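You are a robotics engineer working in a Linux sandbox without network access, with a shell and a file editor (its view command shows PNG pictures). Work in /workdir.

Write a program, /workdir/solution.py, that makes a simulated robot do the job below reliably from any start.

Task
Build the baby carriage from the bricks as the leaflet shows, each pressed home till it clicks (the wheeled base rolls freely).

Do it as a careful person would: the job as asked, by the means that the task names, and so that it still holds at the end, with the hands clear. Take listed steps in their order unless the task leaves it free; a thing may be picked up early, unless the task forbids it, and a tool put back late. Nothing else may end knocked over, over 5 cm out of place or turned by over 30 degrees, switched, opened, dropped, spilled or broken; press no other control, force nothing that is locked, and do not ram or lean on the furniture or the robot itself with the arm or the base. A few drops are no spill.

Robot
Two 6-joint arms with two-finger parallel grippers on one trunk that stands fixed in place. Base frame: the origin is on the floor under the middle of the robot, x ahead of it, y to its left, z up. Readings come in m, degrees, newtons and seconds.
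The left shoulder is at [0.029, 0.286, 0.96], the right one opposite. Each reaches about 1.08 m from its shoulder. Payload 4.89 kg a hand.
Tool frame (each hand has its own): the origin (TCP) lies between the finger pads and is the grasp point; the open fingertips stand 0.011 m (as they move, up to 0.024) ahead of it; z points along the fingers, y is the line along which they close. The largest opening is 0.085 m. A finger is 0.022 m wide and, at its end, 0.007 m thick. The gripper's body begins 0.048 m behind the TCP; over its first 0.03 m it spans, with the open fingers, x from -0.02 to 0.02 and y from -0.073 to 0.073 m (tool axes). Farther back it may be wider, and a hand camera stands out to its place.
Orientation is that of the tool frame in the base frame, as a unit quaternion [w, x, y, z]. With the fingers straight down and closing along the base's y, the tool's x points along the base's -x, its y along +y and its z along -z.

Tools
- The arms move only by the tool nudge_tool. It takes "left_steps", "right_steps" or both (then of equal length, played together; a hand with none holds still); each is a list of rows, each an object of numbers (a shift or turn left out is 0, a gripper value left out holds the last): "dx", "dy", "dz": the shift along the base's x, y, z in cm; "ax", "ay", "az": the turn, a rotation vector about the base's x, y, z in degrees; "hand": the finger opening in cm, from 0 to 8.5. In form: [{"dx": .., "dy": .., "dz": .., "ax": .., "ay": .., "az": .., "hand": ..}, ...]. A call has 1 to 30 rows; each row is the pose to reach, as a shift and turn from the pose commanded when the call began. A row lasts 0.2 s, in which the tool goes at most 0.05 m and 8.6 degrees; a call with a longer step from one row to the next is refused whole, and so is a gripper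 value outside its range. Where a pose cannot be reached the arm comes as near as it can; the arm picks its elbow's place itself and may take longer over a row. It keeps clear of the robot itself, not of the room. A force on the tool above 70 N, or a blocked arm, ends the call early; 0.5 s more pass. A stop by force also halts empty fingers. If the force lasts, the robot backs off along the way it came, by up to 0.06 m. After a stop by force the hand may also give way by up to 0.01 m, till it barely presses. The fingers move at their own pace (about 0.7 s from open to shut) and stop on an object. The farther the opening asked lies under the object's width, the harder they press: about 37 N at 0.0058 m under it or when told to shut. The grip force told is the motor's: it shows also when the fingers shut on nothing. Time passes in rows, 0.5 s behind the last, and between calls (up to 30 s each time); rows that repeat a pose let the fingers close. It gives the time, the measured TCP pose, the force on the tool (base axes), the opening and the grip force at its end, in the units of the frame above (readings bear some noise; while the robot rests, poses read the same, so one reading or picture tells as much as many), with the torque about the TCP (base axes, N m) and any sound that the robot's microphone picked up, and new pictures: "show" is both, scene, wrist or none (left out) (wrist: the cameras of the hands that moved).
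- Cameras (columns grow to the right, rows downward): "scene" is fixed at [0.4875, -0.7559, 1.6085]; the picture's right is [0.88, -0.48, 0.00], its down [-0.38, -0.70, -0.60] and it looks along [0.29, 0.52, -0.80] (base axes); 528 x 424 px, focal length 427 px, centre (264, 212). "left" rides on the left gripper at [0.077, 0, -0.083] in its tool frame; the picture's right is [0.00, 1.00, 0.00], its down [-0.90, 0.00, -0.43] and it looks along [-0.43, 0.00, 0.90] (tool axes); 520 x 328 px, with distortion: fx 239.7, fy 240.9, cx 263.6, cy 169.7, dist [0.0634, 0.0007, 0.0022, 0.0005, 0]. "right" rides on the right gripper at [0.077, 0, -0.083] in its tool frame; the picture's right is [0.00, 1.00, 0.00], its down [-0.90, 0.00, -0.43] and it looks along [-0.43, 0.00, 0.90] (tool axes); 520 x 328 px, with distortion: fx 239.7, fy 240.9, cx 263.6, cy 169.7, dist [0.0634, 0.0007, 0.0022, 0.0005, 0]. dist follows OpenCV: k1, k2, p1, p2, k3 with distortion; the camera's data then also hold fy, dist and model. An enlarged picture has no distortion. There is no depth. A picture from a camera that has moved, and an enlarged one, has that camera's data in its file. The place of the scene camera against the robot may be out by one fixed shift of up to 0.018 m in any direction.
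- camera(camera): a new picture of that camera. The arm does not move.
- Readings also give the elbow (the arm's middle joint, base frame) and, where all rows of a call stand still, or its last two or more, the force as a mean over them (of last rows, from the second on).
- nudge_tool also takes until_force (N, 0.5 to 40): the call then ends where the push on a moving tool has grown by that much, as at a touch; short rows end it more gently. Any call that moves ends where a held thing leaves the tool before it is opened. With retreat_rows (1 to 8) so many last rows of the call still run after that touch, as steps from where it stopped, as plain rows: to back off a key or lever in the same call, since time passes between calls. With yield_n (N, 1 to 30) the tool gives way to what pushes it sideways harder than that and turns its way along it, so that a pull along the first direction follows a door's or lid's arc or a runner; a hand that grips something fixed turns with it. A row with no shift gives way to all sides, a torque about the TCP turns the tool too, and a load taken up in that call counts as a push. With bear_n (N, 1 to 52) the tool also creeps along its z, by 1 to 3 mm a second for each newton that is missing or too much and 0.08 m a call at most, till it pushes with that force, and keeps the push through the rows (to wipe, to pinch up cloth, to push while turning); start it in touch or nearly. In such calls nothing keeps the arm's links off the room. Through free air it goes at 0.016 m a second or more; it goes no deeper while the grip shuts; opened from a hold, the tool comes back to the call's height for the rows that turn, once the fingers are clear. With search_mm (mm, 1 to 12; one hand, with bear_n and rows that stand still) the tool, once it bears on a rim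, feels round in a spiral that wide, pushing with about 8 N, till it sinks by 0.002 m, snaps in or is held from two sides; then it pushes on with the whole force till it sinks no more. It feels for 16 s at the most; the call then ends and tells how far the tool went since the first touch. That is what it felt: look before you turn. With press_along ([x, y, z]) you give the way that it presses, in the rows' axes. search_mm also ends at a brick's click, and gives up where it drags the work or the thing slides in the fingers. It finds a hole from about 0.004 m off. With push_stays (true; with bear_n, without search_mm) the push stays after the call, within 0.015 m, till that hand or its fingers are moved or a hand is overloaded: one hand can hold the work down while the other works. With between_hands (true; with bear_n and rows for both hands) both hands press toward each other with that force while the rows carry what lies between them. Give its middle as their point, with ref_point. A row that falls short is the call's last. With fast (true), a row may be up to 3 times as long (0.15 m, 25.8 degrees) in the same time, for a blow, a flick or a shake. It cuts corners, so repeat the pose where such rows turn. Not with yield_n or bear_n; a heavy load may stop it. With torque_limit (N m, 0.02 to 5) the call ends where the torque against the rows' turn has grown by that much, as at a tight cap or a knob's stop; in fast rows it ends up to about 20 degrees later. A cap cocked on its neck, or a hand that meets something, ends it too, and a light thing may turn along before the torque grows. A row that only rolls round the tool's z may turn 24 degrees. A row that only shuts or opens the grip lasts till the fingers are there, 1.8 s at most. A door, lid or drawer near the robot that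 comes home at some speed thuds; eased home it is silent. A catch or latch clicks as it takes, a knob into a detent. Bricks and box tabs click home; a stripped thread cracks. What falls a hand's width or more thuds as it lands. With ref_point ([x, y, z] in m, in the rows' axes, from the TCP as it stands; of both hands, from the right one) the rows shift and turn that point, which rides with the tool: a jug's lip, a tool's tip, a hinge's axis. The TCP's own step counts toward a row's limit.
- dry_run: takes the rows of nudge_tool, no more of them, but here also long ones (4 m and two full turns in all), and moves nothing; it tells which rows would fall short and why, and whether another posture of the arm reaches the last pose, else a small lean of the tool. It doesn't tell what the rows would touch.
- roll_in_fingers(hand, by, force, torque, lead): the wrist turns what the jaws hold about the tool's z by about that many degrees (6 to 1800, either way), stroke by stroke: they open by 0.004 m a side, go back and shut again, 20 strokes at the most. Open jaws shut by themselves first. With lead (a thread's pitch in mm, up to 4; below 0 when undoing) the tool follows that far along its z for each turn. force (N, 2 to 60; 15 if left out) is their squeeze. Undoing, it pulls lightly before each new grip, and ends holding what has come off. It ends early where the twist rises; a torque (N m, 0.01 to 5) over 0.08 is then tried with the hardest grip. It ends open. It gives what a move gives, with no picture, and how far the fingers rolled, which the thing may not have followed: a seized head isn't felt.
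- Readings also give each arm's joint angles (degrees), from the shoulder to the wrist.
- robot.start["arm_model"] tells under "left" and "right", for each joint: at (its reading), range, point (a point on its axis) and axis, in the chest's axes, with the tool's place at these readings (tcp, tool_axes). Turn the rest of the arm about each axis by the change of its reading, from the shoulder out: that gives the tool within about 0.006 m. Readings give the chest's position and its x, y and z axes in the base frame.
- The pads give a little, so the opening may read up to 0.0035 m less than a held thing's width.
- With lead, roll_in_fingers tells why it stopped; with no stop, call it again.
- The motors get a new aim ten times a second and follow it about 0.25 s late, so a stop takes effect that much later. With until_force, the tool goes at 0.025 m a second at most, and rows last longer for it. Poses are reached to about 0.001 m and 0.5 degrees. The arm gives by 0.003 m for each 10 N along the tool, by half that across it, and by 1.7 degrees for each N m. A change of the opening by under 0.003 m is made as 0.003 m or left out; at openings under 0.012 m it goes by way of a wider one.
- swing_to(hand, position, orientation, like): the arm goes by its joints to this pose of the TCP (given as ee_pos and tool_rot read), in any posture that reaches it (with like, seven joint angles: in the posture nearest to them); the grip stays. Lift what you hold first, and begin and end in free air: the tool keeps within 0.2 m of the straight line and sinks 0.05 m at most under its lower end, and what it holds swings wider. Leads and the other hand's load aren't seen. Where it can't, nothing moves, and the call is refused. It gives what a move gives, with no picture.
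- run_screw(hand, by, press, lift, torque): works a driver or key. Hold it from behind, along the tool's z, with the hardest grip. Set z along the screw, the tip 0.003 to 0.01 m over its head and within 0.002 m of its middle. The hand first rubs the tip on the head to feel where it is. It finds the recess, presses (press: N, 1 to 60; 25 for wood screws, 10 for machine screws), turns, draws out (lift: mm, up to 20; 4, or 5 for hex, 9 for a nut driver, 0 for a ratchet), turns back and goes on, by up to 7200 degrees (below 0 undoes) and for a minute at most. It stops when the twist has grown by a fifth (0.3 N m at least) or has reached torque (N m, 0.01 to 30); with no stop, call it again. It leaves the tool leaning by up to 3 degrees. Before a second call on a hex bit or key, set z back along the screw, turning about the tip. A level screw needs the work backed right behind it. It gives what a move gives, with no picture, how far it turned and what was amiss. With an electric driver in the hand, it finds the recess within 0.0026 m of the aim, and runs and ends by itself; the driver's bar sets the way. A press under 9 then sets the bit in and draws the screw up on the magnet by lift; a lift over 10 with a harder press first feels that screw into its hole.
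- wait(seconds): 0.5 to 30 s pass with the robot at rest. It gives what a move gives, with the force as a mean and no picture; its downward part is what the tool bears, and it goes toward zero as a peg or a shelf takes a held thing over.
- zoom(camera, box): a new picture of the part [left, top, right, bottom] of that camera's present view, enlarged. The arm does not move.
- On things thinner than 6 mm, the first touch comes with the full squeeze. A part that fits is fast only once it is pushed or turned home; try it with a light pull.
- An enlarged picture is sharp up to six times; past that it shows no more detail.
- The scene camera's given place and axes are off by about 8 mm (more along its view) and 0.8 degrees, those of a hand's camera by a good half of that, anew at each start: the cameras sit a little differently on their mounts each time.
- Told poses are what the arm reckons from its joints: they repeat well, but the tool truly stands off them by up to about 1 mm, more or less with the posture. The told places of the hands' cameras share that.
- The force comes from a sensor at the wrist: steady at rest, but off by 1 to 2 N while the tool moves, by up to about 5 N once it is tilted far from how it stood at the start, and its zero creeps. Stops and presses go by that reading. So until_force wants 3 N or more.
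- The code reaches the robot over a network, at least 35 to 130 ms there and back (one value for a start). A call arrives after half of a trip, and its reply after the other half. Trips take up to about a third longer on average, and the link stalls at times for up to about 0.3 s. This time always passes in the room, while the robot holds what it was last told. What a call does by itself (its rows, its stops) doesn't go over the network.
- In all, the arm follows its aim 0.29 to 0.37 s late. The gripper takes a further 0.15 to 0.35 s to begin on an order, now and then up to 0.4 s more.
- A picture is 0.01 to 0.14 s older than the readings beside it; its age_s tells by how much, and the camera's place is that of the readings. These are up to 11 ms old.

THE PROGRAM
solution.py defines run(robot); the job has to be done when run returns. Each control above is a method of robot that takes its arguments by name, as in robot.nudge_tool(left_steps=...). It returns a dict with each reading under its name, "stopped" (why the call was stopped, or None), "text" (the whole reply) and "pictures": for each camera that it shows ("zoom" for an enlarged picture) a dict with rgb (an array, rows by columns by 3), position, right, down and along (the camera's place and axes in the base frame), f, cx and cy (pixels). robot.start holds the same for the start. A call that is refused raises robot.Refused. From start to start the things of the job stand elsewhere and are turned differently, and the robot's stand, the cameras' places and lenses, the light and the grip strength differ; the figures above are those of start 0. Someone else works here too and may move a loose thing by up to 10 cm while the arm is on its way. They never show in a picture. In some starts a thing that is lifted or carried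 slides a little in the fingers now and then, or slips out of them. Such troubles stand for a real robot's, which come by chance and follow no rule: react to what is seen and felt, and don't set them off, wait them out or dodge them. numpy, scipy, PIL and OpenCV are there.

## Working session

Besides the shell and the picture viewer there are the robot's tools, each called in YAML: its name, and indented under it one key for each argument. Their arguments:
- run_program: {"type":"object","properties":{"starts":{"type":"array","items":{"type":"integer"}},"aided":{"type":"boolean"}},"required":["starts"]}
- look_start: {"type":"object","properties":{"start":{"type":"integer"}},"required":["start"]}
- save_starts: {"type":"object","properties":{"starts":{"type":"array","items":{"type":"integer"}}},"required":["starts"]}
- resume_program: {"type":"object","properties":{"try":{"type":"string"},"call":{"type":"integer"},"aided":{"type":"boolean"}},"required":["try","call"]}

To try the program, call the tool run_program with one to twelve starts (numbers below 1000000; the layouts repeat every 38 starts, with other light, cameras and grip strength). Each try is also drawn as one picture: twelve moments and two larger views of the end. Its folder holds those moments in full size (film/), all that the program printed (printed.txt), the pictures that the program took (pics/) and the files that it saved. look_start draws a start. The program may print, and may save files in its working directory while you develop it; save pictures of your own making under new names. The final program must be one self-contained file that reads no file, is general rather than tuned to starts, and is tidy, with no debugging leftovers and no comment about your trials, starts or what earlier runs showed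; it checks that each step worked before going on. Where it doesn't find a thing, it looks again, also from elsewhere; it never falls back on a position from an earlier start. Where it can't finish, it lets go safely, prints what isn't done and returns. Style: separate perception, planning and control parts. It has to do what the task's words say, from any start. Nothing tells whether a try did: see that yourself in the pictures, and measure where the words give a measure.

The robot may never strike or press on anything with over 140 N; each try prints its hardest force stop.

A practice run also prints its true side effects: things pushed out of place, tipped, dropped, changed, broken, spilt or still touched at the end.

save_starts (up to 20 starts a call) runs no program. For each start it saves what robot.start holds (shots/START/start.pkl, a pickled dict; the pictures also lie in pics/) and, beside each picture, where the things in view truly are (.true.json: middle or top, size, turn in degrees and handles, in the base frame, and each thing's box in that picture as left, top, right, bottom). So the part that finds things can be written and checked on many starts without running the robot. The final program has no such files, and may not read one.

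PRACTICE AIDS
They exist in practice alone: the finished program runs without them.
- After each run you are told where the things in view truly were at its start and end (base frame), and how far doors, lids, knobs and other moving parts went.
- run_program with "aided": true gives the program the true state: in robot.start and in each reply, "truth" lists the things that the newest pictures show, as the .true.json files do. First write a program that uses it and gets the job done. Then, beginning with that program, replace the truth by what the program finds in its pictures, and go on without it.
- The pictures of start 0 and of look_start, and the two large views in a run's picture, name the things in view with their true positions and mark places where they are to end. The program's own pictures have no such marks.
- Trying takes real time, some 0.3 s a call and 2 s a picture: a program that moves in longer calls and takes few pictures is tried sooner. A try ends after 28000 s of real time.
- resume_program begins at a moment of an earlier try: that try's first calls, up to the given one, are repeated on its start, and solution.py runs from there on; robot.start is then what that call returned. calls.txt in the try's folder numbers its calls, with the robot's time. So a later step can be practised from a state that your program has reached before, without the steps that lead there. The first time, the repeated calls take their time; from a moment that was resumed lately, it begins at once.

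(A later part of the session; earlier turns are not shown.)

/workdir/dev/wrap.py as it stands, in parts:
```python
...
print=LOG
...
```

```bash
cd /workdir && cat src/h_job.py
```

```text
# =============================================================================
# Control: the job
# =============================================================================

PARKED = (0.62, 0.5, 1.0)
SURVEY_ROWS = ((0.67, 0), (0.81, 0), (0.88, 15))
SURVEY_BOXES = ((0, 0, 325, 205), (195, 0, 520, 205))
WORK_BOX = (80, 52, 440, 279)
TOUCH_FORCE = 4.0
HARD_PRESS = 40.0
PRESS_STRETCHES = (10 * MM,) + 9 * (4 * MM,)
DEEPEST_PRESS = 12 * MM
SURVEY_SHIFTS = (0.0, -0.1, 0.1)
ATTEMPTS = 10


def all_of(views):
    """The views of a survey in one list."""
    return [view for side in SIDES for view in views[side]]


class Builder:
    def __init__(self, robot):
        self.arms = {side: Arm(robot, side) for side in SIDES}
        self.scene = Scene()
        self.working = None  # the arm that is at work
        self.held = None  # the part in its hand, posed in the tool frame
        self.origin = None  # where that part came from
        self.focus = None  # the place on the table that the work last dealt with

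    # --- moving about ---------------------------------------------------------

    def use(self, side):
        """The arm of this side, once the other is out of its way."""
        if self.working and self.working.side != side:
            self.park()
        self.working = self.arms[side]
        return self.working

    def park(self):
        self.travel(tool_pose(np.multiply(PARKED, (1, SIDES[self.working.side], 1))))
        self.working = None

    def travel(self, goal, opening=None):
        arm = self.working
        load = self.held.boxes if self.held else []
        waypoints = route(arm.side, arm.aim, goal, max(arm.opening, opening or 0), load, self.scene)
        if waypoints is None:
            raise Trouble("no clear way for the arm")
        if not arm.follow(waypoints, opening):
            self.focus = (arm.pose[:3, 3] + 0.06 * (waypoints[0] - arm.pose)[:3, 3]
                          / max(flat_distance(waypoints[0], arm.pose), 0.06))
            self.check_grip()
            raise Trouble(arm.stopped)

    # --- getting to know the scene --------------------------------------------

    def survey(self, shift=0.0):
        """Pictures of the whole table, by side."""
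        views = {}
        for side in SIDES:
            arm, views[side] = self.use(side), []
            for x, tilt in SURVEY_ROWS:
                self.travel(tool_pose((x - abs(shift) / 3, SIDES[side] * (0.33 + shift), 1.05), 0, tilt), FULL_OPENING)
                views[side] += [arm.zoom(box) for box in SURVEY_BOXES]
        return views

    def calibrate(self, side, views):
        """Finds how the hand's camera sits from one brick seen from many sides; returns the sightings."""
        arm, scene = self.use(side), self.scene
        marks = best_readings([part for view in views[:4] for part in sight_parts(
            view, (BLUE, YELLOW, GREEN_4, RED), scene.table, scene.screens(), height_known=False)])
        marks.sort(key=lambda part: -min(spare_reach(side, tool_pose(part.centre)), 0.12) - part.evidence / 4000)
        for mark in marks[:3]:
            sightings = []
            for pose in calibration_poses(side, mark):
                self.travel(pose)
                view = arm.look(mark.boxes[0].grown(25 * MM).corners())
                part = same_part(mark, sight_parts(view, [mark.kind], mark.pose[2, 3], height_known=False), 25 * MM)
                if part:
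                    sightings.append((view, part.pose))
            while len(sightings) >= 5:
                mount, pose, misfits = solve_mount(mark.kind, sightings)
                if misfits.max() < 2 * MM:
                    arm.mount, scene.table = mount, pose[2, 3]
                    return mark.kind, sightings
                del sightings[misfits.argmax()]
        raise Trouble("the camera could not be checked")

    def feel_table(self, side):
        arm = self.use(side)
        spot = touch_spot(side, self.scene)
        if spot is None:
            return None
        self.travel(backed_off(spot, fingertip(0) + 40 * MM), 20 * MM)
        arm.follow([backed_off(spot, fingertip(0) + 10 * MM)], until_force=TOUCH_FORCE)
        touched = arm.sink(20 * MM, TOUCH_FORCE)
        height = arm.pose[2, 3] - fingertip(arm.opening)
        arm.rise(40 * MM)
        return height if touched and abs(height - self.scene.table) < 8 * MM else None

    def map_scene(self, views):
        """Notes the parts that a survey shows."""
        scene = self.scene
        if not scene.built:
            scene.note_base(find_base(views, scene.table, scene.leaflet_screens()))
        wanted = [slot.kind for slot in scene.still_to_build()]
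        readings = best_readings([part for view in views for part in sight_loose(view, scene)]
                                 + [Part(part.kind, part.pose) for part in scene.loose])
        scene.loose = [part for kind in dict.fromkeys(wanted)
                       for part in [part for part in readings if part.kind is kind][:wanted.count(kind)]]

    def get_ready(self):
        """Finds the leaflet and the parts, checks the cameras and feels how high the table is."""
        scene = self.scene
        views = self.survey()
        far_views = [view for side in SIDES for view in views[side][-2:]]
        scene.leaflet = find_leaflet(far_views, scene.table)
        sightings = {side: self.calibrate(side, views[side]) for side in reversed(SIDES)}
        for side in SIDES:
            for view in views[side]:
                view.mount = self.arms[side].mount
        self.map_scene(all_of(views))
        if len(scene.loose) < len(LEAFLET_STEPS) / 2:
            raise Trouble("too few parts are to be seen")
        scene.mark_ground()
        heights = []
        for side in SIDES:
            height = self.feel_table(side)
            if height is not None:
                self.arms[side].mount = solve_mount(*sightings[side], height)[0]
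                heights.append(height)
        scene.set_table(float(np.mean(heights)) if heights else scene.table)
        scene.leaflet = find_leaflet(far_views, scene.table)
        self.take_stock(all_of(views))

    def look_around(self, point):
        """Looks down on a point of the table from well above, notes what stands about it and returns the view."""
        scene, point = self.scene, np.r_[point[:2], self.scene.table]
        if not (self.held or self.working and reaches(self.working.side, overview_pose(self.working.side, point))):
            self.use(nearer_side(point))
        arm = self.working
        self.travel(overview_pose(arm.side, point), None if self.held else FULL_OPENING)
        view = arm.look(point + np.array(level_shifts(0.13, 0.13)))
        held = [box.grown(5 * MM).moved(arm.pose) for box in (self.held.boxes if self.held else [])]
        if scene.base is None:
            scene.note_base(find_base([view], scene.table, scene.leaflet_screens()))
        elif view.inside(view.project(scene.base[:3, 3]), 30):
            scene.note_base(search_carriage(view, scene.built, scene.base, [box.planes() for box in held]))
        update_loose(view, scene, [box.corners() for box in held])
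        return view

    def find_stray(self, kind, views):
        """Looks from all round at the patches in these views that may be a missing part; returns it, or None."""
        scene, reach = self.scene, kind.length / 2 + 35 * MM
        for spot in stray_spots(views, kind, scene)[:3]:
            arm, close_views = self.use(nearer_side(spot)), []
            for pose in poses_round(arm.side, spot, scene):
                self.travel(pose, FULL_OPENING)
                close_views.append(arm.look(spot + np.array(level_shifts(reach, reach))))
            part = len(close_views) > 1 and StrayFit(close_views, kind, scene).find(spot)
            if part and part.evidence > LEAST_STRAY_SCORE:
                return part
        return None

    def take_stock(self, views=()):
        """Looks from one place after another till every part is found, and stands up those that have fallen."""
        scene, shifts = self.scene, list(SURVEY_SHIFTS)
        for _ in range(12):
            scene.strays = []
            if not scene.missing():
                return
            print("looking for:", ", ".join(kind.name for kind in scene.missing()))
            stray = next(filter(None, (self.find_stray(kind, views) for kind in scene.missing())), None)
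            if stray and stands(stray.pose, scene.table):
                scene.note(stray)
            elif stray:
                self.stand_up(stray)
                views = [self.look_around(self.focus)]
            elif shifts:
                views = all_of(self.survey(shifts.pop(0)))
                self.map_scene(views)
            else:
                return

    # --- handling parts -------------------------------------------------------

    def look_closely(self, grip):
        """Looks at the part from above the grip and returns the grip, corrected."""
        arm, scene, part = self.use(grip.side), self.scene, grip.part
        pose = inspection_pose(grip, scene)
        if pose is None:
            raise Trouble(f"no clear sight of the {part.kind.name}")
        self.focus = part.centre
        self.travel(pose, FULL_OPENING)
        view = arm.look(part.boxes[0].grown(np.array([35, 45, 0]) * MM).corners())
        if part.kind is BASE:
            scene.forget(part)
            scene.note_base(find_base([view], scene.table))
        update_loose(view, scene)
        seen = same_part(part, scene.loose + scene.members()[:1], 12 * MM)
        if seen is None or seen is part:
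            raise Trouble(f"the {part.kind.name} is not where it was")
        grip = fitted_grip(grip.side, seen, grip.hold, grip.width, scene.obstacles(without=seen), room=0.5 * MM)
        if grip is None:
            raise Trouble(f"no room to take the {part.kind.name}")
        return grip

    def close_on(self, grip):
        """Brings the fingers down beside the part and shuts them on it."""
        arm = self.use(grip.side)
        self.focus = grip.part.centre
        arm.set_fingers(grip.opening)
        self.travel(grip.above(35 * MM))
        arrived = arm.follow([grip.tool], until_force=TOUCH_FORCE + 2)
        if arrived:
            arm.set_fingers(0)
        if not (arrived and -3.5 * MM < arm.opening - grip.width < 2 * MM):
            arm.set_fingers(grip.opening)
            arm.follow([grip.above(40 * MM)])
            raise Trouble(f"the fingers did not close on the {grip.part.kind.name}")

    def take(self, grip):
        try:
            self.close_on(grip)
        finally:
            self.scene.forget(grip.part)
        arm = self.working
        self.held, self.origin = Part(grip.part.kind, inverse(arm.pose) @ grip.part.pose), grip.part.pose
        self.held.pose[1, 3] -= self.held.boxes[0].pose[1, 3]
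        arm.rise(40 * MM)
        self.check_grip()

    def check_grip(self):
        """Notices when the held part has slipped out."""
        if self.held and self.working.empty:
            kind, self.held = self.held.kind, None
            raise Trouble(f"the {kind.name} slipped out of the fingers")

    def check_held(self, view):
        pose = find_held(view, self.held.kind, view.tool @ self.held.pose, self.scene.carriage_solids())
        if pose is None:
            raise Trouble(f"the {self.held.kind.name} is not in the fingers as it should be")
        self.held.pose = inverse(view.tool) @ pose

    def let_go(self):
        arm = self.working
        arm.set_fingers(min(arm.opening + 10 * MM, FULL_OPENING))
        self.held = None
        arm.rise(35 * MM)

    def put_down(self, goal):
        """Sets the held part down on the table; tells whether the place was free."""
        arm, kind = self.working, self.held.kind
        self.travel(shifted(goal @ inverse(self.held.pose), (0, 0, 35 * MM)))
        if lean_of(goal) < 3:
            with contextlib.suppress(Trouble):
                self.check_held(arm.zoom(WORK_BOX))
        self.focus, tool = goal[:3, 3], goal @ inverse(self.held.pose)
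        in_free_air = arm.follow([shifted(tool, (0, 0, 4 * MM))], until_force=TOUCH_FORCE + 2)
        self.check_grip()
        if in_free_air:
            arm.sink(16 * MM, TOUCH_FORCE)
        elif arm.pose[2, 3] > tool[2, 3] + 6 * MM:
            arm.rise(30 * MM)
            return False
        self.let_go()
        if lean_of(goal) < 3:
            self.scene.note(Part(kind, goal))
        return True

    def free_hand(self):
        """Sets down whatever the working hand still holds, if possible where it came from."""
        arm, scene = self.working, self.scene
        if not self.held:
            return
        part = Part(self.held.kind, arm.pose @ self.held.pose)
        grip = Grip(arm.side, part, inverse(self.held.pose), arm.opening, arm.opening)
        for goal in itertools.islice(resting_places(grip, self.origin, scene), 4):
            if self.put_down(goal):
                return
        raise Trouble(f"no place to set down the {part.kind.name}")

    def move(self, part, goals):
        """Carries an upright part to the first of these poses that it can be brought to."""
        plan = plan_move(part, goals, self.scene)
        if plan is None:
            self.make_way(part)
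            raise Trouble(f"the {part.kind.name} was hard to get at")
        print(f"moving the {part.kind.name}")
        self.take(self.look_closely(plan[0]))
        if not self.put_down(plan[1]):
            self.free_hand()
            self.focus = plan[1][:3, 3]
            raise Trouble(f"something lies where the {part.kind.name} was to go")

    def stand_up(self, part):
        """Takes a part that has fallen and sets it down as nearly upright as one grip allows."""
        scene = self.scene
        scene.strays = [part]
        grip = min(righting_grips(part, scene.obstacles(without=part), scene.table), key=righting_cost, default=None)
        if grip is None:
            self.make_way(part)
        else:
            print(f"standing up the {part.kind.name}")
            self.take(grip)
            scene.strays = [part]  # its old place stays barred, for it may have lain on something
            self.free_hand()

    def make_way(self, part):
        """Makes a part easy to take: draws it aside with the shut fingers, or else shifts the carriage."""
        scene = self.scene
        plan = plan_drag(part, scene)
        if plan:
            self.drag(part, *plan)
        elif part.kind is BASE:
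            raise Trouble("no way to get at the base")
        else:
            self.shift_carriage(lambda base: easy_to_take(
                part, scene.clutter(part) + carriage_boxes(base, scene.built), scene.table))
            self.focus = part.centre

    def drag(self, part, side, tool, shift):
        print(f"drawing the {part.kind.name} aside")
        arm = self.use(side)
        arm.set_fingers(0)
        self.travel(shifted(tool, (0, 0, 30 * MM)))
        if arm.follow([shifted(tool, (0, 0, 3 * MM))], until_force=TOUCH_FORCE):
            arm.sink(12 * MM, TOUCH_FORCE)
        arm.rise(-1.5 * MM)
        arm.follow([shifted(arm.aim, shift)], stride=5 * MM, until_force=12)
        arm.rise(30 * MM)
        self.scene.forget(part)
        self.focus = part.centre + shift

    def shift_carriage(self, serves):
        """Slides the carriage, barely lifted, to the nearest pose that serves."""
        scene = self.scene
        self.look_around(scene.base[:3, 3])
        plan = plan_shift(scene, serves)
        if plan is None:
            raise Trouble("no way to shift the carriage")
        print("shifting the carriage")
        grip, goal = plan
        self.close_on(grip)
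        arm = self.working
        hold = inverse(scene.base) @ arm.pose
        arm.rise(3 * MM)
        arm.follow([shifted(goal @ hold, (0, 0, 3 * MM))], stride=5 * MM, until_force=8)
        arm.sink(6 * MM, TOUCH_FORCE)
        scene.note_base(arm.pose @ inverse(hold))
        arm.set_fingers(grip.opening)
        arm.rise(35 * MM)
        self.look_around(scene.base[:3, 3])

    def prepare_site(self):
        """Puts the base where an arm can build the whole carriage on it."""
        scene = self.scene
        if scene.base is None:
            raise Trouble("the base is not to be seen")
        site = next(good_sites(scene), None)
        if site is None:
            raise Trouble("no place to build at")
        if site is scene.base:
            return
        for _ in LEAFLET_STEPS:
            for part in in_the_way(site, scene)[:1]:
                self.move(part, free_spots(part, scene, site))
        self.look_around(site[:3, 3])
        if in_the_way(site, scene):
            raise Trouble("something new lies on the building site")
        self.move(Part(BASE, scene.base), [site, site @ level_pose(0, 0, 0, 180)])
        if abs(wrap(yaw_of(scene.base) - yaw_of(site))) > 90:
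            scene.base = scene.base @ level_pose(0, 0, 0, 180)

    # --- building -------------------------------------------------------------

    def find_parts(self, kind):
        """The loose parts of this kind.  If none shows anywhere, the carriage is shifted to see what it hides."""
        scene = self.scene
        if not any(part.kind is kind for part in scene.loose):
            self.take_stock()
        parts = [part for part in scene.loose if part.kind is kind]
        if not parts:
            self.focus = before = scene.base[:3, 3]
            self.shift_carriage(lambda base: abs((base[:3, 3] - before) @ scene.base[:3, 1]) > 0.07)
            raise Trouble(f"the {kind.name} is not to be seen")
        return parts

    def fetch(self, slot):
        """Takes a part for this slot in the hold in which it is pressed home."""
        scene = self.scene
        if not any(can_place(side, scene.base, slot, PLACING_MARGIN / 2) for side in SIDES):
            self.shift_carriage(lambda base: True)
        for _ in range(4):
            parts = self.find_parts(slot.kind)
            sides = [side for side in SIDES if can_place(side, scene.base, slot, PLACING_MARGIN / 2)]
            grips = [grip for part in parts for side in sides
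                     for grip in placing_grips(side, part, slot, scene.obstacles(without=part))]
            if grips:
                self.take(self.look_closely(min(grips, key=grip_cost)))
                return
            self.move(parts[0], free_spots(parts[0], scene, scene.base))
        raise Trouble(f"no way to take the {slot.kind.name}")

    def sight_work(self, slot, slack):
        """From one picture, the held part's pose and the pose that it has in its slot."""
        arm, scene = self.working, self.scene
        view = arm.zoom(WORK_BOX)
        self.check_held(view)
        held = view.tool @ self.held.pose
        base = find_carriage(view, scene.built, scene.base, slack, slot.kind.wireframe.moved(held).solids,
                             may_have_moved=slack >= PITCH / 2)
        if base is None:
            raise Trouble("the carriage is not where it was")
        scene.note_base(base)
        return held, nearest_turn(slot.kind, base @ slot.pose, held)

    def check_hold(self, slot):
        if not holds_well(slot, self.held, self.working.opening):
            raise Trouble(f"the {slot.kind.name} has slid in the fingers")

    def approach(self, slot):
        """Brings the held part to just over its slot, looking at the bare slot on the way."""
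        arm, scene = self.working, self.scene
        aside = 2 * MM * sum(np.sign(slot.column - other.column) for other in scene.built if slot.abuts(other))
        self.travel(approach_pose(arm.side, scene.base, slot))
        self.focus = scene.base[:3, 3]
        _, seat = self.sight_work(slot, PITCH / 2)
        self.check_hold(slot)
        tool = shifted(seat, (0, 0, STUD_HEIGHT + 3 * MM) + aside * scene.base[:3, 0]) @ inverse(self.held.pose)
        if not (arm.follow([shifted(tool, (0, 0, arm.aim[2, 3] - tool[2, 3]))])
                and arm.follow([tool], until_force=TOUCH_FORCE + 1)):
            raise Trouble(f"the {slot.kind.name} met something on its way down")

    def line_up(self, slot, bias):
        """Sets the held part right over its studs, by sight, but for a small `bias` in the slot's frame."""
        arm = self.working
        for _ in range(5):
            held, seat = self.sight_work(slot, 4 * MM)
            self.check_hold(slot)
            goal = seat @ level_pose(*bias, STUD_HEIGHT + 1.2 * MM)
            if lined_up(slot.kind, held, goal):
                return
            tool = goal @ inverse(self.held.pose)
            for _ in range(5):
                if not arm.follow([tool], stride=8 * MM):
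                    raise Trouble(arm.stopped)
                if lined_up(slot.kind, arm.pose @ self.held.pose, goal):
                    return
                tool = shifted(tool, (goal - arm.pose @ self.held.pose)[:3, 3] / 2)

    def press(self, force):
        """Presses down, a stretch at a time, till it clicks or takes this force; tells whether it clicked."""
        arm = self.working
        clicks, unloaded, top = arm.clicks, arm.force[2], arm.pose[2, 3]
        for stretch in PRESS_STRETCHES:
            if (not arm.rise(-stretch, stride=2 * MM) or arm.clicks > clicks
                    or arm.force[2] - unloaded > force or top - arm.pose[2, 3] > DEEPEST_PRESS):
                break
        arm.rise(arm.pose[2, 3] - arm.aim[2, 3])
        return arm.clicks > clicks

    def offset_from_seat(self, slot):
        """The held part's pose in the frame of its slot, by sight, or None."""
        try:
            held, seat = self.sight_work(slot, 4 * MM)
        except Trouble:
            return None
        return inverse(seat) @ held

    def press_home(self, slot):
        """Presses the held part into its slot and lets go of it; tells whether it clicked."""
        arm, bias = self.working, np.zeros(2)
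        for attempt in range(5):
            self.approach(slot)
            self.line_up(slot, bias)
            clicked = self.press(pressing_force(slot) + 1.5 * attempt)
            if not clicked:
                offset = self.offset_from_seat(slot)
                if offset is not None and (offset[2, 3] < STUD_HEIGHT - 1 * MM or np.hypot(*offset[:2, 3]) < 0.4 * MM):
                    clicked = self.press(HARD_PRESS)
            if not clicked:
                arm.rise(4 * MM)
                self.check_grip()
                offset = self.offset_from_seat(slot)
                if offset is not None and offset[2, 3] > STUD_HEIGHT + 1 * MM:
                    bias -= np.clip(offset[:2, 3], -1 * MM, 1 * MM) / 4
                    continue
                arm.sink(8 * MM, TOUCH_FORCE + 4)
            self.let_go()
            return clicked
        raise Trouble(f"the {slot.kind.name} does not go onto its studs")

    def thumb_home(self, slot):
        """Presses on a part that sticks part way in its slot, with the shut fingertips."""
        arm = self.working
        tool = thumb_pose(arm.side, self.scene.base, slot)
        arm.follow([shifted(tool, (0, 0, 25 * MM))])
        arm.set_fingers(0)
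        arm.follow([shifted(tool, (0, 0, 5 * MM))], until_force=TOUCH_FORCE)
        clicked = self.press(HARD_PRESS)
        arm.rise(35 * MM)
        return clicked

    def shows_in_place(self, slot):
        """Whether the hand's camera shows the part of this slot on the carriage."""
        arm, scene = self.working, self.scene
        built = scene.built + [slot]
        view = arm.zoom(WORK_BOX)
        base = find_carriage(view, built, scene.base, 5 * MM)
        if base is None:
            return False
        scene.note_base(base)
        return slot_agreement(view, built, slot, base) > LEAST_AGREEMENT

    def make_room(self, slot):
        """Moves away the parts that the carriage is about to grow over."""
        scene = self.scene
        for _ in range(len(overshadowed(scene, slot))):
            for part in overshadowed(scene, slot):
                spots = free_spots(part, scene, scene.base)
                if plan_move(part, spots, scene):
                    self.move(part, spots)
                    break

    def add(self, slot):
        self.make_room(slot)
        self.fetch(slot)
        clicked = self.press_home(slot) or self.thumb_home(slot)
        if not (self.shows_in_place(slot) or clicked):
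            raise Trouble(f"the {slot.kind.name} is not in its slot")
        self.scene.built.append(slot)

    # --- the whole job --------------------------------------------------------

    def recover(self, thorough):
        """Empties the hand and finds out anew where things are."""
        views = []
        if self.held and self.working.empty:
            self.held = None
        if self.focus is not None and not (self.held and self.held.kind is BASE):
            views = [self.look_around(self.focus)]
        self.free_hand()
        if thorough:
            views = all_of(self.survey())
            self.map_scene(views)
        self.take_stock(views)

    def persist(self, step, *arguments):
        """Does a step; after any trouble it looks again and starts the step anew."""
        for attempt in range(ATTEMPTS):
            try:
                if attempt and self.scene.ground is not None:
                    self.recover(thorough=attempt % 3 == 0)
                step(*arguments)
                return
            except SETBACKS as trouble:
                print("trouble:", trouble)
        raise Trouble("too many tries")

    def build(self):
        self.persist(self.get_ready)
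        self.persist(self.prepare_site)
        for slot in LEAFLET_STEPS:
            self.persist(self.add, slot)

    def stand_clear(self):
        """Sets down what the hand may still hold and takes the arm out of the way."""
        with contextlib.suppress(*SETBACKS):
            self.free_hand()
        with contextlib.suppress(*SETBACKS):
            if self.held:
                self.working.sink(0.3, TOUCH_FORCE + 2, stride=5 * MM)
                self.let_go()
            if self.working:
                self.park()


def run(robot):
    builder = Builder(robot)
    try:
        builder.build()
    except Trouble as trouble:
        print("giving up:", trouble)
    finally:
        builder.stand_clear()
    left = [f"step {slot.step}: {slot.kind.name}" for slot in builder.scene.still_to_build()]
    print("not done: " + "; ".join(left) if left else "the carriage is built")
```

```bash
cd /workdir && cat src/e_reach.py && cat dev/wrap.py && ls runs | tail -20 && cat runs/032_start124/printed.txt | tail -30
```

```text
# =============================================================================
# Planning: what the arms reach
# =============================================================================

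SIDES = {"left": 1, "right": -1}
SHOULDER = np.array([0.06, 0.42, 0.96])
ARM_LENGTH = 0.817
ARM_OFFSET = 0.134
WRIST_LINK = 0.1
WRIST_TO_TOOL = 0.242
WRIST_TURN = 160.0
FINGERS_DOWN = make_pose(turn=(0, 180, 0))


def tool_pose(position, yaw=0.0, tilt=0.0, roll=0.0):
    """The fingers point down, tilted toward the heading `yaw`; the camera rides behind them."""
    pose = make_pose(position)
    pose[:3, :3] = Rotation.from_euler("ZYX", (yaw, -tilt, roll), degrees=True).as_matrix()
    return pose @ FINGERS_DOWN


def tool_angles(tool):
    """The yaw, tilt and roll of a tool pose."""
    return Rotation.from_matrix((tool @ FINGERS_DOWN)[:3, :3]).as_euler("ZYX", degrees=True) * (1, -1, 1)


def backed_off(tool, distance):
    return shifted(tool, -distance * tool[:3, 2])


def arm_plane(side, point):
    """For a wrist at this point: the heading of the arm's plane and the wrist's (out, up) in it."""
    way = point - SHOULDER * (1, SIDES[side], 1)
    out = np.sqrt(max(way[0] ** 2 + way[1] ** 2 - ARM_OFFSET ** 2, 1e-6))
    yaw = np.degrees(np.arctan2(way[1], way[0]) + SIDES[side] * np.arctan2(ARM_OFFSET, out))
    return yaw, np.array([out, way[2]])


def wrist_joint(side, tool):
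    """The heading of the arm's plane, and the (out, up) in it of the joint at the forearm's end."""
    yaw, wrist = arm_plane(side, backed_off(tool, WRIST_TO_TOOL)[:3, 3])
    link = np.array([-tool[2, 2], tool[:3, 2] @ heading(yaw)])
    return yaw, wrist - WRIST_LINK * link / np.linalg.norm(link)


def spare_reach(side, tool):
    """How much farther the arm could stretch than this pose needs."""
    return ARM_LENGTH - float(np.linalg.norm(wrist_joint(side, tool)[1]))


def nearer_side(point):
    return max(SIDES, key=lambda side: spare_reach(side, tool_pose(point)))


def wrist_turn(side, tool):
    """The angle of the arm's last joint."""
    link = np.cross(tool[:3, 2], heading(wrist_joint(side, tool)[0] + 90))
    return np.degrees(np.arctan2(-link @ tool[:3, 1], -link @ tool[:3, 0]))


def clears_forearm(side, tool):
    """Whether the hand leans so little toward its own forearm that it cannot meet it."""
    yaw, fingers = wrist_joint(side, tool)[0], tool[:3, 2]
    return fingers[2] < -0.45 and fingers @ heading(yaw + 90 * SIDES[side]) < 0.55


def reaches(side, tool, margin=15 * MM):
    return spare_reach(side, tool) > margin and abs(wrist_turn(side, tool)) < WRIST_TURN and clears_forearm(side, tool)


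def straightened(tool):
    """The pose with no more tilt than is safe while the hand turns."""
    yaw, tilt, roll = tool_angles(tool)
    return tool_pose(tool[:3, 3], yaw, np.clip(tilt, -33, 33), roll)


def arm_boxes(side, tool, opening):
    """The hand, and one box for the wrist and forearm, in the base frame."""
    yaw, joint = wrist_joint(side, tool)
    across = -SIDES[side] * ARM_OFFSET
    forearm = Box.between(np.array([joint[0] - 0.35, -0.4 * across, joint[1] - 0.06]),
                          np.array([joint[0] + 0.06, 1.4 * across, joint[1] + 0.06]))
    shoulder = level_pose(*SHOULDER * (1, SIDES[side], 1), yaw)
    return [box.moved(tool) for box in hand_boxes(opening)] + [forearm.moved(shoulder)]


def between(side, start, goal, stride, turn_stride=7.0):
    """Even steps from one tool pose to another, turning the way that the wrist allows."""
    angles = tool_angles(start)
    change = wrap(tool_angles(goal) - angles)
    change[0] += 360 * round((wrist_turn(side, goal) - wrist_turn(side, start) - change[0]) / 360)
    shift = goal[:3, 3] - start[:3, 3]
    count = int(np.ceil(max(np.linalg.norm(shift) / stride, np.linalg.norm(change) / turn_stride, 1e-6)))
    return [tool_pose(start[:3, 3] + share * shift, *(angles + share * change))
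            for share in np.arange(1, count + 1) / count]


def viewing_pose(point, yaw, tilt, distance):
    """The tool pose from which the camera has the point in the middle of its picture."""
    tool = tool_pose((0, 0, 0), yaw, tilt)
    return shifted(tool, point - transform(tool, CAMERA_PLACE + distance * CLEAR_SIGHT))
import pickle, traceback, builtins, time
np.set_printoptions(precision=2,suppress=True,linewidth=220)
NOW=[0.0,0]; VIEWS=[]; BB=[None]
def LOG(*a):
    with open('log.txt','a') as f: builtins.print('%6.1f #%d v%d'%(*NOW,len(VIEWS)-1),*a,file=f)
print=LOG
class Spy:
    def __init__(s,robot): s.robot=robot; s.start=robot.start; s.Refused=robot.Refused; s.truth=robot.start.get('truth')
    def __getattr__(s,name):
        def call(**k):
            r=getattr(s.robot,name)(**k); NOW[0]=r.get('t',NOW[0]); NOW[1]+=1; s.last=r
            if r.get('truth'): s.truth=r['truth']
            if name=='nudge_tool':
                h='left' if 'left_steps' in k else 'right'
                odd=[l[:110] for l in r['text'].split('\n') if not l.startswith(('left_','right_','chest','t:','left joints','right joints'))]
                with open('moves.txt','a') as f: builtins.print('%6.1f #%d'%tuple(NOW),h[0],len(k[h+'_steps']),np.array(list(k[h+'_steps'][-1].values())),{a:b for a,b in k.items() if 'steps' not in a} or '',r[h+'_ee_pos'],'F',r[h+'_contact_force'],'w',r[h+'_gripper_width'],r[h+'_finger_force'],odd or '',file=f)
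            return r
        return call
def p6(T): return np.r_[T[:3,3]*1000,turn_of(T)]
def _snap(b):
    sc=b.scene; c=lambda T: None if T is None else T.copy()
    return dict(table=sc.table,leaflet=c(sc.leaflet),base=c(sc.base),built=[LEAFLET_STEPS.index(s) for s in sc.built],loose=[(p.kind.name,p.pose.copy()) for p in sc.loose],ground=sc.ground,held=b.held and (b.held.kind.name,b.held.pose.copy()))
_zoom=Arm.zoom
def _z(self,box):
    v=_zoom(self,box)
    VIEWS.append(dict(call=NOW[1],side=self.side,f=v.focal,cx=v.centre[0]+.5,cy=v.centre[1]+.5,told=v.told,tool=v.tool,opening=v.opening,mount=v.mount,scene=_snap(BB[0]),truth=self.robot.truth))
    return v
Arm.zoom=_z
_sw=Builder.sight_work
def _sight(self,slot,slack):
    held,seat=_sw(self,slot,slack); self.dev_seat=seat
    if VERBOSE: LOG('    sight',slot.kind.name,p6(inverse(seat)@held),'held',p6(self.held.pose@placing_hold(slot))[[0,2,4]],'base',self.scene.base[:2,3]*1000,'%.1f'%yaw_of(self.scene.base))
    return held,seat
Builder.sight_work=_sight
_press=Builder.press
def _pr(self,force):
    arm=self.working
    if not self.held:
        ok=_press(self,force); LOG('  thumb',ok); return ok
    seat=self.dev_seat; e=p6(inverse(seat)@arm.pose@self.held.pose)
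    ok=_press(self,force)
    LOG('  press',arm.side[0],self.held.kind.name,force,'OK' if ok else 'FAIL',e,'low',p6(inverse(seat)@arm.pose@self.held.pose)[:3],'stop',bool(arm.stopped))
    return ok
Builder.press=_pr
_ofs=Builder.offset_from_seat
def _o(self,slot):
    r=_ofs(self,slot); LOG('     offset',None if r is None else p6(r),'held',p6(self.held.pose@placing_hold(slot))[[0,2,4]]); return r
Builder.offset_from_seat=_o
_sip=Builder.shows_in_place
def _s(self,slot):
    r=_sip(self,slot)
    if not r: LOG('  NOT SHOWN',slot.kind.name)
    return r
Builder.shows_in_place=_s
_ff=StrayFit.find
def _f(self,near):
    p=_ff(self,near); LOG('   stray',self.kind.name,len(self.views),'at',near*1000,'fit',p.centre*1000,'lean %.0f low %.1f score %.2f'%(lean_of(p.pose),1000*(p.corners[:,2].min()-self.table),p.evidence)); return p
StrayFit.find=_f
_co=Builder.close_on
def _c(self,grip):
    if not stands(grip.part.pose,self.scene.table): LOG('   grip',grip.side,tool_angles(grip.tool),'w %.0f'%(grip.width*1000),'area %.0f'%(bearing_area(grip)*1e6))
    return _co(self,grip)
Builder.close_on=_c
_pd=Builder.put_down
def _p(self,goal):
    if lean_of(goal)>1: LOG('   put',goal[:3,3]*1000,'lean %.0f'%lean_of(goal),tool_angles(goal@inverse(self.held.pose)))
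    return _pd(self,goal)
Builder.put_down=_p
VERBOSE=False
def run(robot):
    b=BB[0]=Builder(Spy(robot))
    try: main(b)
    except Exception: LOG(traceback.format_exc())
    try: b.stand_clear()
    except Exception: LOG(traceback.format_exc())
    import resource; LOG('built %d cpu %.0f mem %d'%(len(b.scene.built),time.process_time(),resource.getrusage(0).ru_maxrss/1000))
    pickle.dump(dict(views=VIEWS,mounts={s:a.mount for s,a in b.arms.items()},scene=_snap(b)),open('data.pkl','wb'))
def main(b): b.build()
028_start113
028_start114
028_start115
028_start116
028_start117
028_start118
028_start119
028_start120
028_start121
028_start122
028_start123
029_start120
030_start120
031_start120
032_start107
032_start120
032_start124
032_start125
032_start126
032_start97
```

```bash
cd /workdir && tail -25 runs/032_start124/log.txt; grep -n "out of reach" runs/032_start124/moves.txt | head; grep -l "out of reach" runs/*/moves.txt | head -30; tail -8 runs/032_start124/moves.txt
```

```text
 769.0 #527 v106 trouble: the robot refused: row 1 steps farther than a row can; nothing moved
 794.4 #544 v109 trouble: the robot refused: row 1 steps farther than a row can; nothing moved
 819.7 #561 v112 trouble: the robot refused: row 1 steps farther than a row can; nothing moved
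 869.6 #598 v127 trouble: the robot refused: row 1 steps farther than a row can; nothing moved
 894.7 #615 v130 trouble: the robot refused: row 1 steps farther than a row can; nothing moved
 926.9 #632 v133 trouble: the robot refused: row 1 steps farther than a row can; nothing moved
 975.0 #669 v148 trouble: the robot refused: row 1 steps farther than a row can; nothing moved
1006.9 #686 v151 trouble: the robot refused: row 1 steps farther than a row can; nothing moved
1031.5 #703 v154 trouble: the robot refused: row 1 steps farther than a row can; nothing moved
1087.9 #740 v169 trouble: the robot refused: row 1 steps farther than a row can; nothing moved
1087.9 #740 v169 Traceback (most recent call last):
  File "solution.py", line 2619, in run
    try: main(b)
         ~~~~^^^
  File "solution.py", line 2625, in main
    def main(b): b.build()
                 ~~~~~~~^^
  File "solution.py", line 2522, in build
    self.persist(self.add, slot)
    ~~~~~~~~~~~~^^^^^^^^^^^^^^^^
  File "solution.py", line 2516, in persist
    raise Trouble("too many tries")
<run_path>.Trouble: too many tries

1103.1 #747 v170 built 13 cpu 97 mem 322
420: 769.0 #527 r 22 [-25.06  25.6   11.55  -0.     0.    72.38]  [0.9371, -0.1987, 0.916] F [0.1, 0.0, 0.0] w 0.0315 24.2 ['right hand out of reach, approached as far as the arm can: row 4 (row 4: joint 3 at its end (1 is at the shoul']
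434: 794.4 #544 r 22 [-25.1   25.6   11.55  -0.     0.    72.5 ]  [0.9382, -0.1984, 0.9065] F [0.6, -0.6, -0.4] w 0.0315 23.9 ['right hand out of reach, approached as far as the arm can: row 4 (row 4: joint 3 at its end (1 is at the shoul']
448: 819.7 #561 r 22 [-26.91  27.92  11.49  -0.     0.    79.43]  [0.9398, -0.1978, 0.9059] F [0.1, 0.0, -0.4] w 0.0315 23.8 ['right hand out of reach, approached as far as the arm can: row 4 (row 4: joint 3 at its end (1 is at the shoul']
470: 869.6 #598 r 22 [-26.88  27.88  11.58  -0.     0.    79.5 ]  [0.9387, -0.1975, 0.9071] F [0.2, -0.2, -0.2] w 0.0315 24.3 ['right hand out of reach, approached as far as the arm can: row 4 (row 4: joint 3 at its end (1 is at the shoul']
484: 894.7 #615 r 22 [-26.9   27.84  11.53  -0.     0.    79.07]  [0.9385, -0.1964, 0.9069] F [0.4, -0.3, -0.4] w 0.0315 23.7 ['right hand out of reach, approached as far as the arm can: row 4 (row 4: joint 3 at its end (1 is at the shoul']
498: 926.9 #632 r 22 [-25.12  25.52  11.55   0.     0.    72.19]  [0.9384, -0.1977, 0.9066] F [0.0, -0.2, -0.4] w 0.0315 23.5 ['right hand out of reach, approached as far as the arm can: row 4 (row 4: joint 3 at its end (1 is at the shoul']
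520: 975.0 #669 r 22 [-26.92  27.86  11.53  -0.     0.    78.61]  [0.9393, -0.1964, 0.9069] F [0.9, -0.3, -0.3] w 0.0315 24.1 ['right hand out of reach, approached as far as the arm can: row 4 (row 4: joint 3 at its end (1 is at the shoul']
534:1006.9 #686 r 22 [-26.88  27.95  11.58   0.    -0.    78.32]  [0.9388, -0.1981, 0.9074] F [0.3, -0.2, -0.4] w 0.0315 23.7 ['right hand out of reach, approached as far as the arm can: row 4 (row 4: joint 3 at its end (1 is at the shoul']
548:1031.5 #703 r 22 [-25.14  25.58  11.52  -0.     0.    71.92]  [0.9387, -0.1984, 0.9063] F [0.7, -0.1, -0.1] w 0.0315 23.8 ['right hand out of reach, approached as far as the arm can: row 4 (row 4: joint 3 at its end (1 is at the shoul']
570:1087.9 #740 r 22 [-25.13  25.59  11.52   0.     0.    72.39]  [0.9387, -0.1978, 0.9061] F [0.5, -0.1, -0.3] w 0.0315 24.0 ['right hand out of reach, approached as far as the arm can: row 4 (row 4: joint 3 at its end (1 is at the shoul']
runs/018_start48/moves.txt
runs/021_start74/moves.txt
runs/032_start124/moves.txt
1086.3 #739 r 2 [ 0.  0.  4.  0. -0.  0.]  [0.9409, -0.1975, 0.8109] F [0.8, 0.0, -0.4] w 0.0315 23.6 
1087.9 #740 r 22 [-25.13  25.59  11.52   0.     0.    72.39]  [0.9387, -0.1978, 0.9061] F [0.5, -0.1, -0.3] w 0.0315 24.0 ['right hand out of reach, approached as far as the arm can: row 4 (row 4: joint 3 at its end (1 is at the shoul']
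1092.1 #741 r 16 [  0.23   0.03 -10.03  -0.15   0.33  -0.  ]  [0.9412, -0.1979, 0.8062] F [0.3, 0.4, -0.4] w 0.0315 23.6 
1094.2 #743 r 2 [-0.09 -0.02 -3.11  0.07 -0.05 -0.7 ] {'until_force': 6.0} [0.9406, -0.1978, 0.7752] F [0.5, -0.2, -0.3] w 0.0315 24.0 
1096.5 #744 r 17 [ 0.   0.  -1.6  0.  -0.  -0. ] {'until_force': 4.0} [0.9404, -0.1976, 0.7708] F [0.2, 0.4, 0.4] w 0.0315 24.0 ['stopped in row 9 (right hand): the force on the tool changed by as much as was asked; the commanded pose now l']
1097.8 #745 r 1 [0.   0.   0.   0.   0.   0.   4.15]  [0.9404, -0.1976, 0.7708] F [0.3, 0.1, 0.2] w 0.0416 0.0 
1098.9 #746 r 2 [ 0.   0.   3.5  0.  -0.   0. ]  [0.9406, -0.1978, 0.8056] F [0.0, 0.0, -0.7] w 0.0416 0.1 
1103.1 #747 r 17 [-32.01 -30.23  19.43   0.05   0.17 -11.23]  [0.6206, -0.5004, 0.9999] F [0.7, -0.4, -0.4] w 0.0416 0.0 
```

```bash
cd /workdir && cat runs/0[12]*/moves.txt runs/03*/moves.txt | grep -o "\[['\"].*" | sed -E 's/[-0-9.]+/N/g' | sort | uniq -c | sort -rn | head -30
```

```text
    451 ['heard: click', 'stopped in row N (left hand): the force on the tool changed by as much as was asked; the commanded pose now l']
    389 ['heard: click', 'stopped in row N (right hand): the force on the tool changed by as much as was asked; the commanded pose now ']
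    302 ['stopped in row N (right hand): the force on the tool changed by as much as was asked; the commanded pose now l']
    197 ['stopped in row N (left hand): the force on the tool changed by as much as was asked; the commanded pose now li']
    164 ['stopped in row N (right hand): the force on the tool changed by as much as was asked; the commanded pose now ']
    157 ['stopped in row N (left hand): the force on the tool changed by as much as was asked; the commanded pose now l']
    121 ['heard: click']
     44 ['stops so far: N, the hardest at N N']
     16 ['heard: pop']
     11 ['stopped in row N (right hand): the held thing left the tool; the commanded pose is now the measured one']
     10 ['right hand out of reach, approached as far as the arm can: row N (row N: joint N at its end (N is at the shoul']
      8 ['heard: thud']
      8 ['heard: click', 'stopped in row N (right hand): the force on the tool changed by as much as was asked; the commanded pose now l']
      7 ['stopped in row N (left hand): the held thing left the tool; the commanded pose is now the measured one']
      6 ['heard: click', 'stopped in row N (left hand): the force on the tool changed by as much as was asked; the commanded pose now li']
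      4 ['the right tool went since the first touch: [N, N, N]', 'heard: click', 'stopped in row N (right hand): it sank and bears again, or is held from two sides; the commanded pose is now t']
      3 ['heard: thud', 'stopped in row N (right hand): the held thing left the tool; the commanded pose is now the measured one']
      3 ['heard: pop, click']
      3 ['heard: click, click']
      2 ['the right tool went since the first touch: [N, N, N]']
      2 ['the left tool went since the first touch: [N, N, N]', 'heard: click', 'stopped in row N (left hand): it sank and bears again, or is held from two sides; the commanded pose is now th']
      1 ['stops so far: N, the hardest at N N', 'stopped in row N (left hand): the force on the tool passed its limit at N N (the readings are from after the']
      1 ['left hand out of reach, approached as far as the arm can: row N (row N: joint N at its end (N is at the should']
      1 ['heard: thud', 'stopped in row N (left hand): the held thing left the tool; the commanded pose is now the measured one']
      1 ['heard: pop, pop, click']
      1 ['heard: pop, pop']
      1 ['heard: pop, click, pop']
      1 ['heard: pop', 'stopped in row N (right hand): the force on the tool changed by as much as was asked; the commanded pose now l']
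      1 ['heard: click, pop, click']
      1 ['heard: click, pop']
```

```bash
cd /workdir && grep -n "out of reach" runs/018_start48/moves.txt runs/021_start74/moves.txt; cat > solution.py <<'EOF'
def run(robot):
    def show(r):
        print({k: v for k, v in r.items() if k not in ("pictures", "text", "truth")})
        print(r["text"])
        print()
    rows = [{"dx": 3 * (i + 1), "dz": -0.5 * (i + 1)} for i in range(20)]
    show(robot.nudge_tool(right_steps=rows))
    show(robot.nudge_tool(right_steps=[{"dx": -1}]))
    show(robot.nudge_tool(right_steps=[{"dx": -1}]))
EOF
```

```text
runs/018_start48/moves.txt:41: 131.4 #69 l 5 [ 0.43 -0.99 -4.3  25.31 12.15  0.67] {'until_force': 6.0} [0.7198, -0.1624, 0.7871] F [-0.5, 0.1, -0.1] w 0.0316 38.4 ['left hand out of reach, approached as far as the arm can: row 3 (row 3: joint 3 at its end (1 is at the should']
runs/021_start74/moves.txt:298: 721.8 #397 l 2 [ 0.  0.  3. -0. -0.  0.]  [0.7642, 0.1718, 0.8631] F [-3.7, -0.2, 4.4] w 0.0852 0.1 ["left hand out of reach, approached as far as the arm can: row 1 (row 1: the arm would meet the robot's body; s", 'stops so far: 1, the hardest at 245 N']
```

run_program:
  starts: [124]
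  aided: true

```text
start 124: the program ran to its end; ended at 5 s after 3 calls; force stops 0; side effects: none; picture: runs/033_start124/film.png
truly, at the start (base frame, m): grey wheeled base middle [0.936, 0.0, 0.758], turned 78.0 degrees; red two-by-two brick middle [0.873, -0.452, 0.752], turned 91.0 degrees; red two-by-two brick middle [0.757, 0.002, 0.752], turned 16.0 degrees; orange round brick middle [0.802, 0.31, 0.752], turned 109.0 degrees; white two-by-six building plate middle [0.794, -0.079, 0.745], turned -136.0 degrees; blue two-by-four brick middle [0.682, 0.138, 0.752], turned 17.0 degrees; blue two-by-four brick middle [0.732, -0.382, 0.752], turned -125.0 degrees; light blue two-by-two brick middle [0.823, 0.064, 0.752], turned 85.0 degrees; yellow two-by-four brick middle [0.879, 0.132, 0.752], turned 169.0 degrees; light blue two-by-two brick middle [0.847, -0.365, 0.752], turned 123.0 degrees; pink two-by-two building plate middle [0.692, 0.337, 0.745], turned 37.0 degrees; red two-by-two brick middle [0.82, 0.209, 0.752], turned 36.0 degrees; light green two-by-four brick middle [0.7, 0.254, 0.752], turned 139.0 degrees; red two-by-two brick middle [0.677, -0.103, 0.752], turned -20.0 degrees; light green two-by-three brick middle [0.979, 0.33, 0.752], turned -171.0 degrees; light green two-by-two sloped brick middle [0.943, -0.196, 0.752], turned 12.0 degrees
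truly, at the end (base frame, m): grey wheeled base middle [0.936, 0.0, 0.758], turned 78.0 degrees; red two-by-two brick middle [0.873, -0.452, 0.752], turned 91.0 degrees; red two-by-two brick middle [0.757, 0.002, 0.752], turned 16.0 degrees; orange round brick middle [0.802, 0.31, 0.752], turned 109.0 degrees; white two-by-six building plate middle [0.794, -0.079, 0.745], turned -136.0 degrees; blue two-by-four brick middle [0.682, 0.138, 0.752], turned 17.0 degrees; blue two-by-four brick middle [0.732, -0.382, 0.752], turned -125.0 degrees; light blue two-by-two brick middle [0.823, 0.064, 0.752], turned 85.0 degrees; yellow two-by-four brick middle [0.879, 0.132, 0.752], turned 169.0 degrees; light blue two-by-two brick middle [0.847, -0.365, 0.752], turned 123.0 degrees; pink two-by-two building plate middle [0.692, 0.337, 0.745], turned 37.0 degrees; red two-by-two brick middle [0.82, 0.209, 0.752], turned 36.0 degrees; light green two-by-four brick middle [0.7, 0.254, 0.752], turned 139.0 degrees; red two-by-two brick middle [0.677, -0.103, 0.752], turned -20.0 degrees; light green two-by-three brick middle [0.979, 0.33, 0.752], turned -171.0 degrees; light green two-by-two sloped brick middle [0.943, -0.196, 0.752], turned 12.0 degrees
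hest axes': [[1.0, 0.0, 0.0001], [0.0, 1.0, 0.0], [-0.0001, 0.0, 1.0]]}
t: 4.2
left_ee_pos: [0.5053, 0.3497, 1.0921]
left_tool_rot: [0.001, -0.001, 1.0, 0.001]
left_contact_force: [-0.2, -0.6, 0.4]
left_torque: [0.09, -0.03, -0.01]
left_gripper_width: 0.0853
left_finger_force: 0.0
left_joint angles: [-8.3, -8.0, 0.0, 104.8, 96.9, 90.1, -8.2]
left_elbow: [0.003, 0.4051, 1.381]
right_ee_pos: [0.8884, -0.109, 0.9538]
right_tool_rot: [0.003, 0.001, 1.0, 0.001]
right_contact_force: [0.7, -0.4, -0.2]
right_torque: [0.05, 0.11, 0.01]
right_gripper_width: 0.0853
right_finger_force: 0.1
right_joint angles: [11.9, 65.1, 0.0, 16.7, 82.1, 90.0, 11.9]
right_elbow: [0.436, -0.3341, 1.1391]
right joints allow a turn about the tool's z of: [160.0, -180.0]
chest position: [-0.0, -0.0, 0.9599]
chest axes: [[1.0, 0.0, 0.0001], [0.0, 1.0, 0.0], [-0.0001, 0.0, 1.0]]

{'stopped': None, 't': 5.1, 'left_ee_pos': [0.5054, 0.3497, 1.0921], 'left_tool_rot': [0.001, -0.001, 1.0, 0.001], 'left_contact_force': [-0.3, -0.6, 0.2], 'left_torque': [0.09, -0.05, -0.02], 'left_gripper_width': 0.0853, 'left_finger_force': 0.0, 'left_joint angles': [-8.3, -8.0, 0.0, 104.8, 96.9, 90.1, -8.2], 'left_elbow': [0.003, 0.4051, 1.381], 'right_ee_pos': [0.879, -0.1097, 0.9539], 'right_tool_rot': [0.003, 0.001, 1.0, 0.001], 'right_contact_force': [0.5, 0.2, -0.5], 'right_torque': [-0.02, 0.07, 0.01], 'right_gripper_width': 0.0853, 'right_finger_force': 0.0, 'right_joint angles': [12.0, 61.4, 0.0, 24.0, 85.8, 90.0, 12.0], 'right_elbow': [0.4228, -0.3361, 1.164], "right joints allow a turn about the tool's z of": [160.0, -180.0], 'chest position': [0.0001, -0.0, 0.9599], 'chest axes': [[1.0, 0.0, 0.0], [0.0, 1.0, 0.0], [0.0, 0.0, 1.0]]}
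t: 5.1
left_ee_pos: [0.5054, 0.3497, 1.0921]
left_tool_rot: [0.001, -0.001, 1.0, 0.001]
left_contact_force: [-0.3, -0.6, 0.2]
left_torque: [0.09, -0.05, -0.02]
left_gripper_width: 0.0853
left_finger_force: 0.0
left_joint angles: [-8.3, -8.0, 0.0, 104.8, 96.9, 90.1, -8.2]
left_elbow: [0.003, 0.4051, 1.381]
right_ee_pos: [0.879, -0.1097, 0.9539]
right_tool_rot: [0.003, 0.001, 1.0, 0.001]
right_contact_force: [0.5, 0.2, -0.5]
right_torque: [-0.02, 0.07, 0.01]
right_gripper_width: 0.0853
right_finger_force: 0.0
right_joint angles: [12.0, 61.4, 0.0, 24.0, 85.8, 90.0, 12.0]
right_elbow: [0.4228, -0.3361, 1.164]
right joints allow a turn about the tool's z of: [160.0, -180.0]
chest position: [0.0001, -0.0, 0.9599]
chest axes: [[1.0, 0.0, 0.0], [0.0, 1.0, 0.0], [0.0, 0.0, 1.0]]
```

```bash
cd /workdir && head -30 runs/033_start124/printed.txt | cut -c1-900
```

```text
{'stopped': None, 't': 3.3, 'left_ee_pos': [0.5053, 0.3498, 1.0922], 'left_tool_rot': [0.001, -0.001, 1.0, 0.001], 'left_contact_force': [0.2, 0.0, 0.0], 'left_torque': [0.0, 0.02, -0.01], 'left_gripper_width': 0.0853, 'left_finger_force': 0.0, 'left_joint angles': [-8.3, -8.0, 0.0, 104.8, 97.0, 90.1, -8.2], 'left_elbow': [0.003, 0.4051, 1.381], 'right_ee_pos': [0.8981, -0.1092, 0.9537], 'right_tool_rot': [0.003, 0.001, 1.0, 0.001], 'right_contact_force': [-0.7, -0.1, -0.2], 'right_torque': [-0.02, -0.1, 0.0], 'right_gripper_width': 0.0853, 'right_finger_force': 0.0, 'right_joint angles': [11.7, 72.6, 0.0, 1.4, 74.3, 90.0, 11.8], 'right_elbow': [0.456, -0.3311, 1.087], 'right hand out of reach, approached as far as the arm can': 'row 12 (row 12: joint 3 at its end (1 is at the shoulder); short by 0.012 m and 0.0 degrees)', "right joints allow a turn about the tool's z of": [160.0, -180.0
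t: 3.3
left_ee_pos: [0.5053, 0.3498, 1.0922]
left_tool_rot: [0.001, -0.001, 1.0, 0.001]
left_contact_force: [0.2, 0.0, 0.0]
left_torque: [0.0, 0.02, -0.01]
left_gripper_width: 0.0853
left_finger_force: 0.0
left_joint angles: [-8.3, -8.0, 0.0, 104.8, 97.0, 90.1, -8.2]
left_elbow: [0.003, 0.4051, 1.381]
right_ee_pos: [0.8981, -0.1092, 0.9537]
right_tool_rot: [0.003, 0.001, 1.0, 0.001]
right_contact_force: [-0.7, -0.1, -0.2]
right_torque: [-0.02, -0.1, 0.0]
right_gripper_width: 0.0853
right_finger_force: 0.0
right_joint angles: [11.7, 72.6, 0.0, 1.4, 74.3, 90.0, 11.8]
right_elbow: [0.456, -0.3311, 1.087]
right hand out of reach, approached as far as the arm can: row 12 (row 12: joint 3 at its end (1 is at the shoulder); short by 0.012 m and 0.0 degrees)
right joints allow a turn about the tool's z of: [160.0, -180.0]
chest position: [-0.0, -0.0, 0.9599]
chest axes: [[1.0, 0.0, 0.0001], [0.0, 1.0, 0.0], [-0.0001, 0.0, 1.0]]

{'stopped': None, 't': 4.2, 'left_ee_pos': [0.5053, 0.3497, 1.0921], 'left_tool_rot': [0.001, -0.001, 1.0, 0.001], 'left_contact_force': [-0.2, -0.6, 0.4], 'left_torque': [0.09, -0.03, -0.01], 'left_gripper_width': 0.0853, 'left_finger_force': 0.0, 'left_joint angles': [-8.3, -8.0, 0.0, 104.8, 96.9, 90.1, -8.2], 'left_elbow': [0.003, 0.4051, 1.381], 'right_ee_pos': [0.8884, -0.109, 0.9538], 'right_tool_rot': [0.003, 0.001, 1.0, 0.001], 'right_contact_force': [0.7, -0.4, -0.2], 'right_torque': [0.05, 0.11, 0.01], 'right_gripper_width': 0.0853, 'right_finger_force': 0.1, 'right_joint angles': [11.9, 65.1, 0.0, 16.7, 82.1, 90.0, 11.9], 'right_elbow': [0.436, -0.3341, 1.1391], "right joints allow a turn about the tool's z of": [160.0, -180.0], 'chest position': [-0.0, -0.0, 0.9599], 'chest axes': [[1.0, 0.0, 0.0001], [0.0, 1.0, 0.0], [-0.0001, 0.0, 1.0]]}
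t: 4.2
left_ee_pos: [0.5053, 0.3497, 1.0921]
left_tool_rot: [0.001, -0.001, 1.0, 0.001]
left_contact_force: [-0.2, -0.6, 0.4]
left_torque: [0.09, -0.03, -0.01]
left_gripper_width: 0.0853
```

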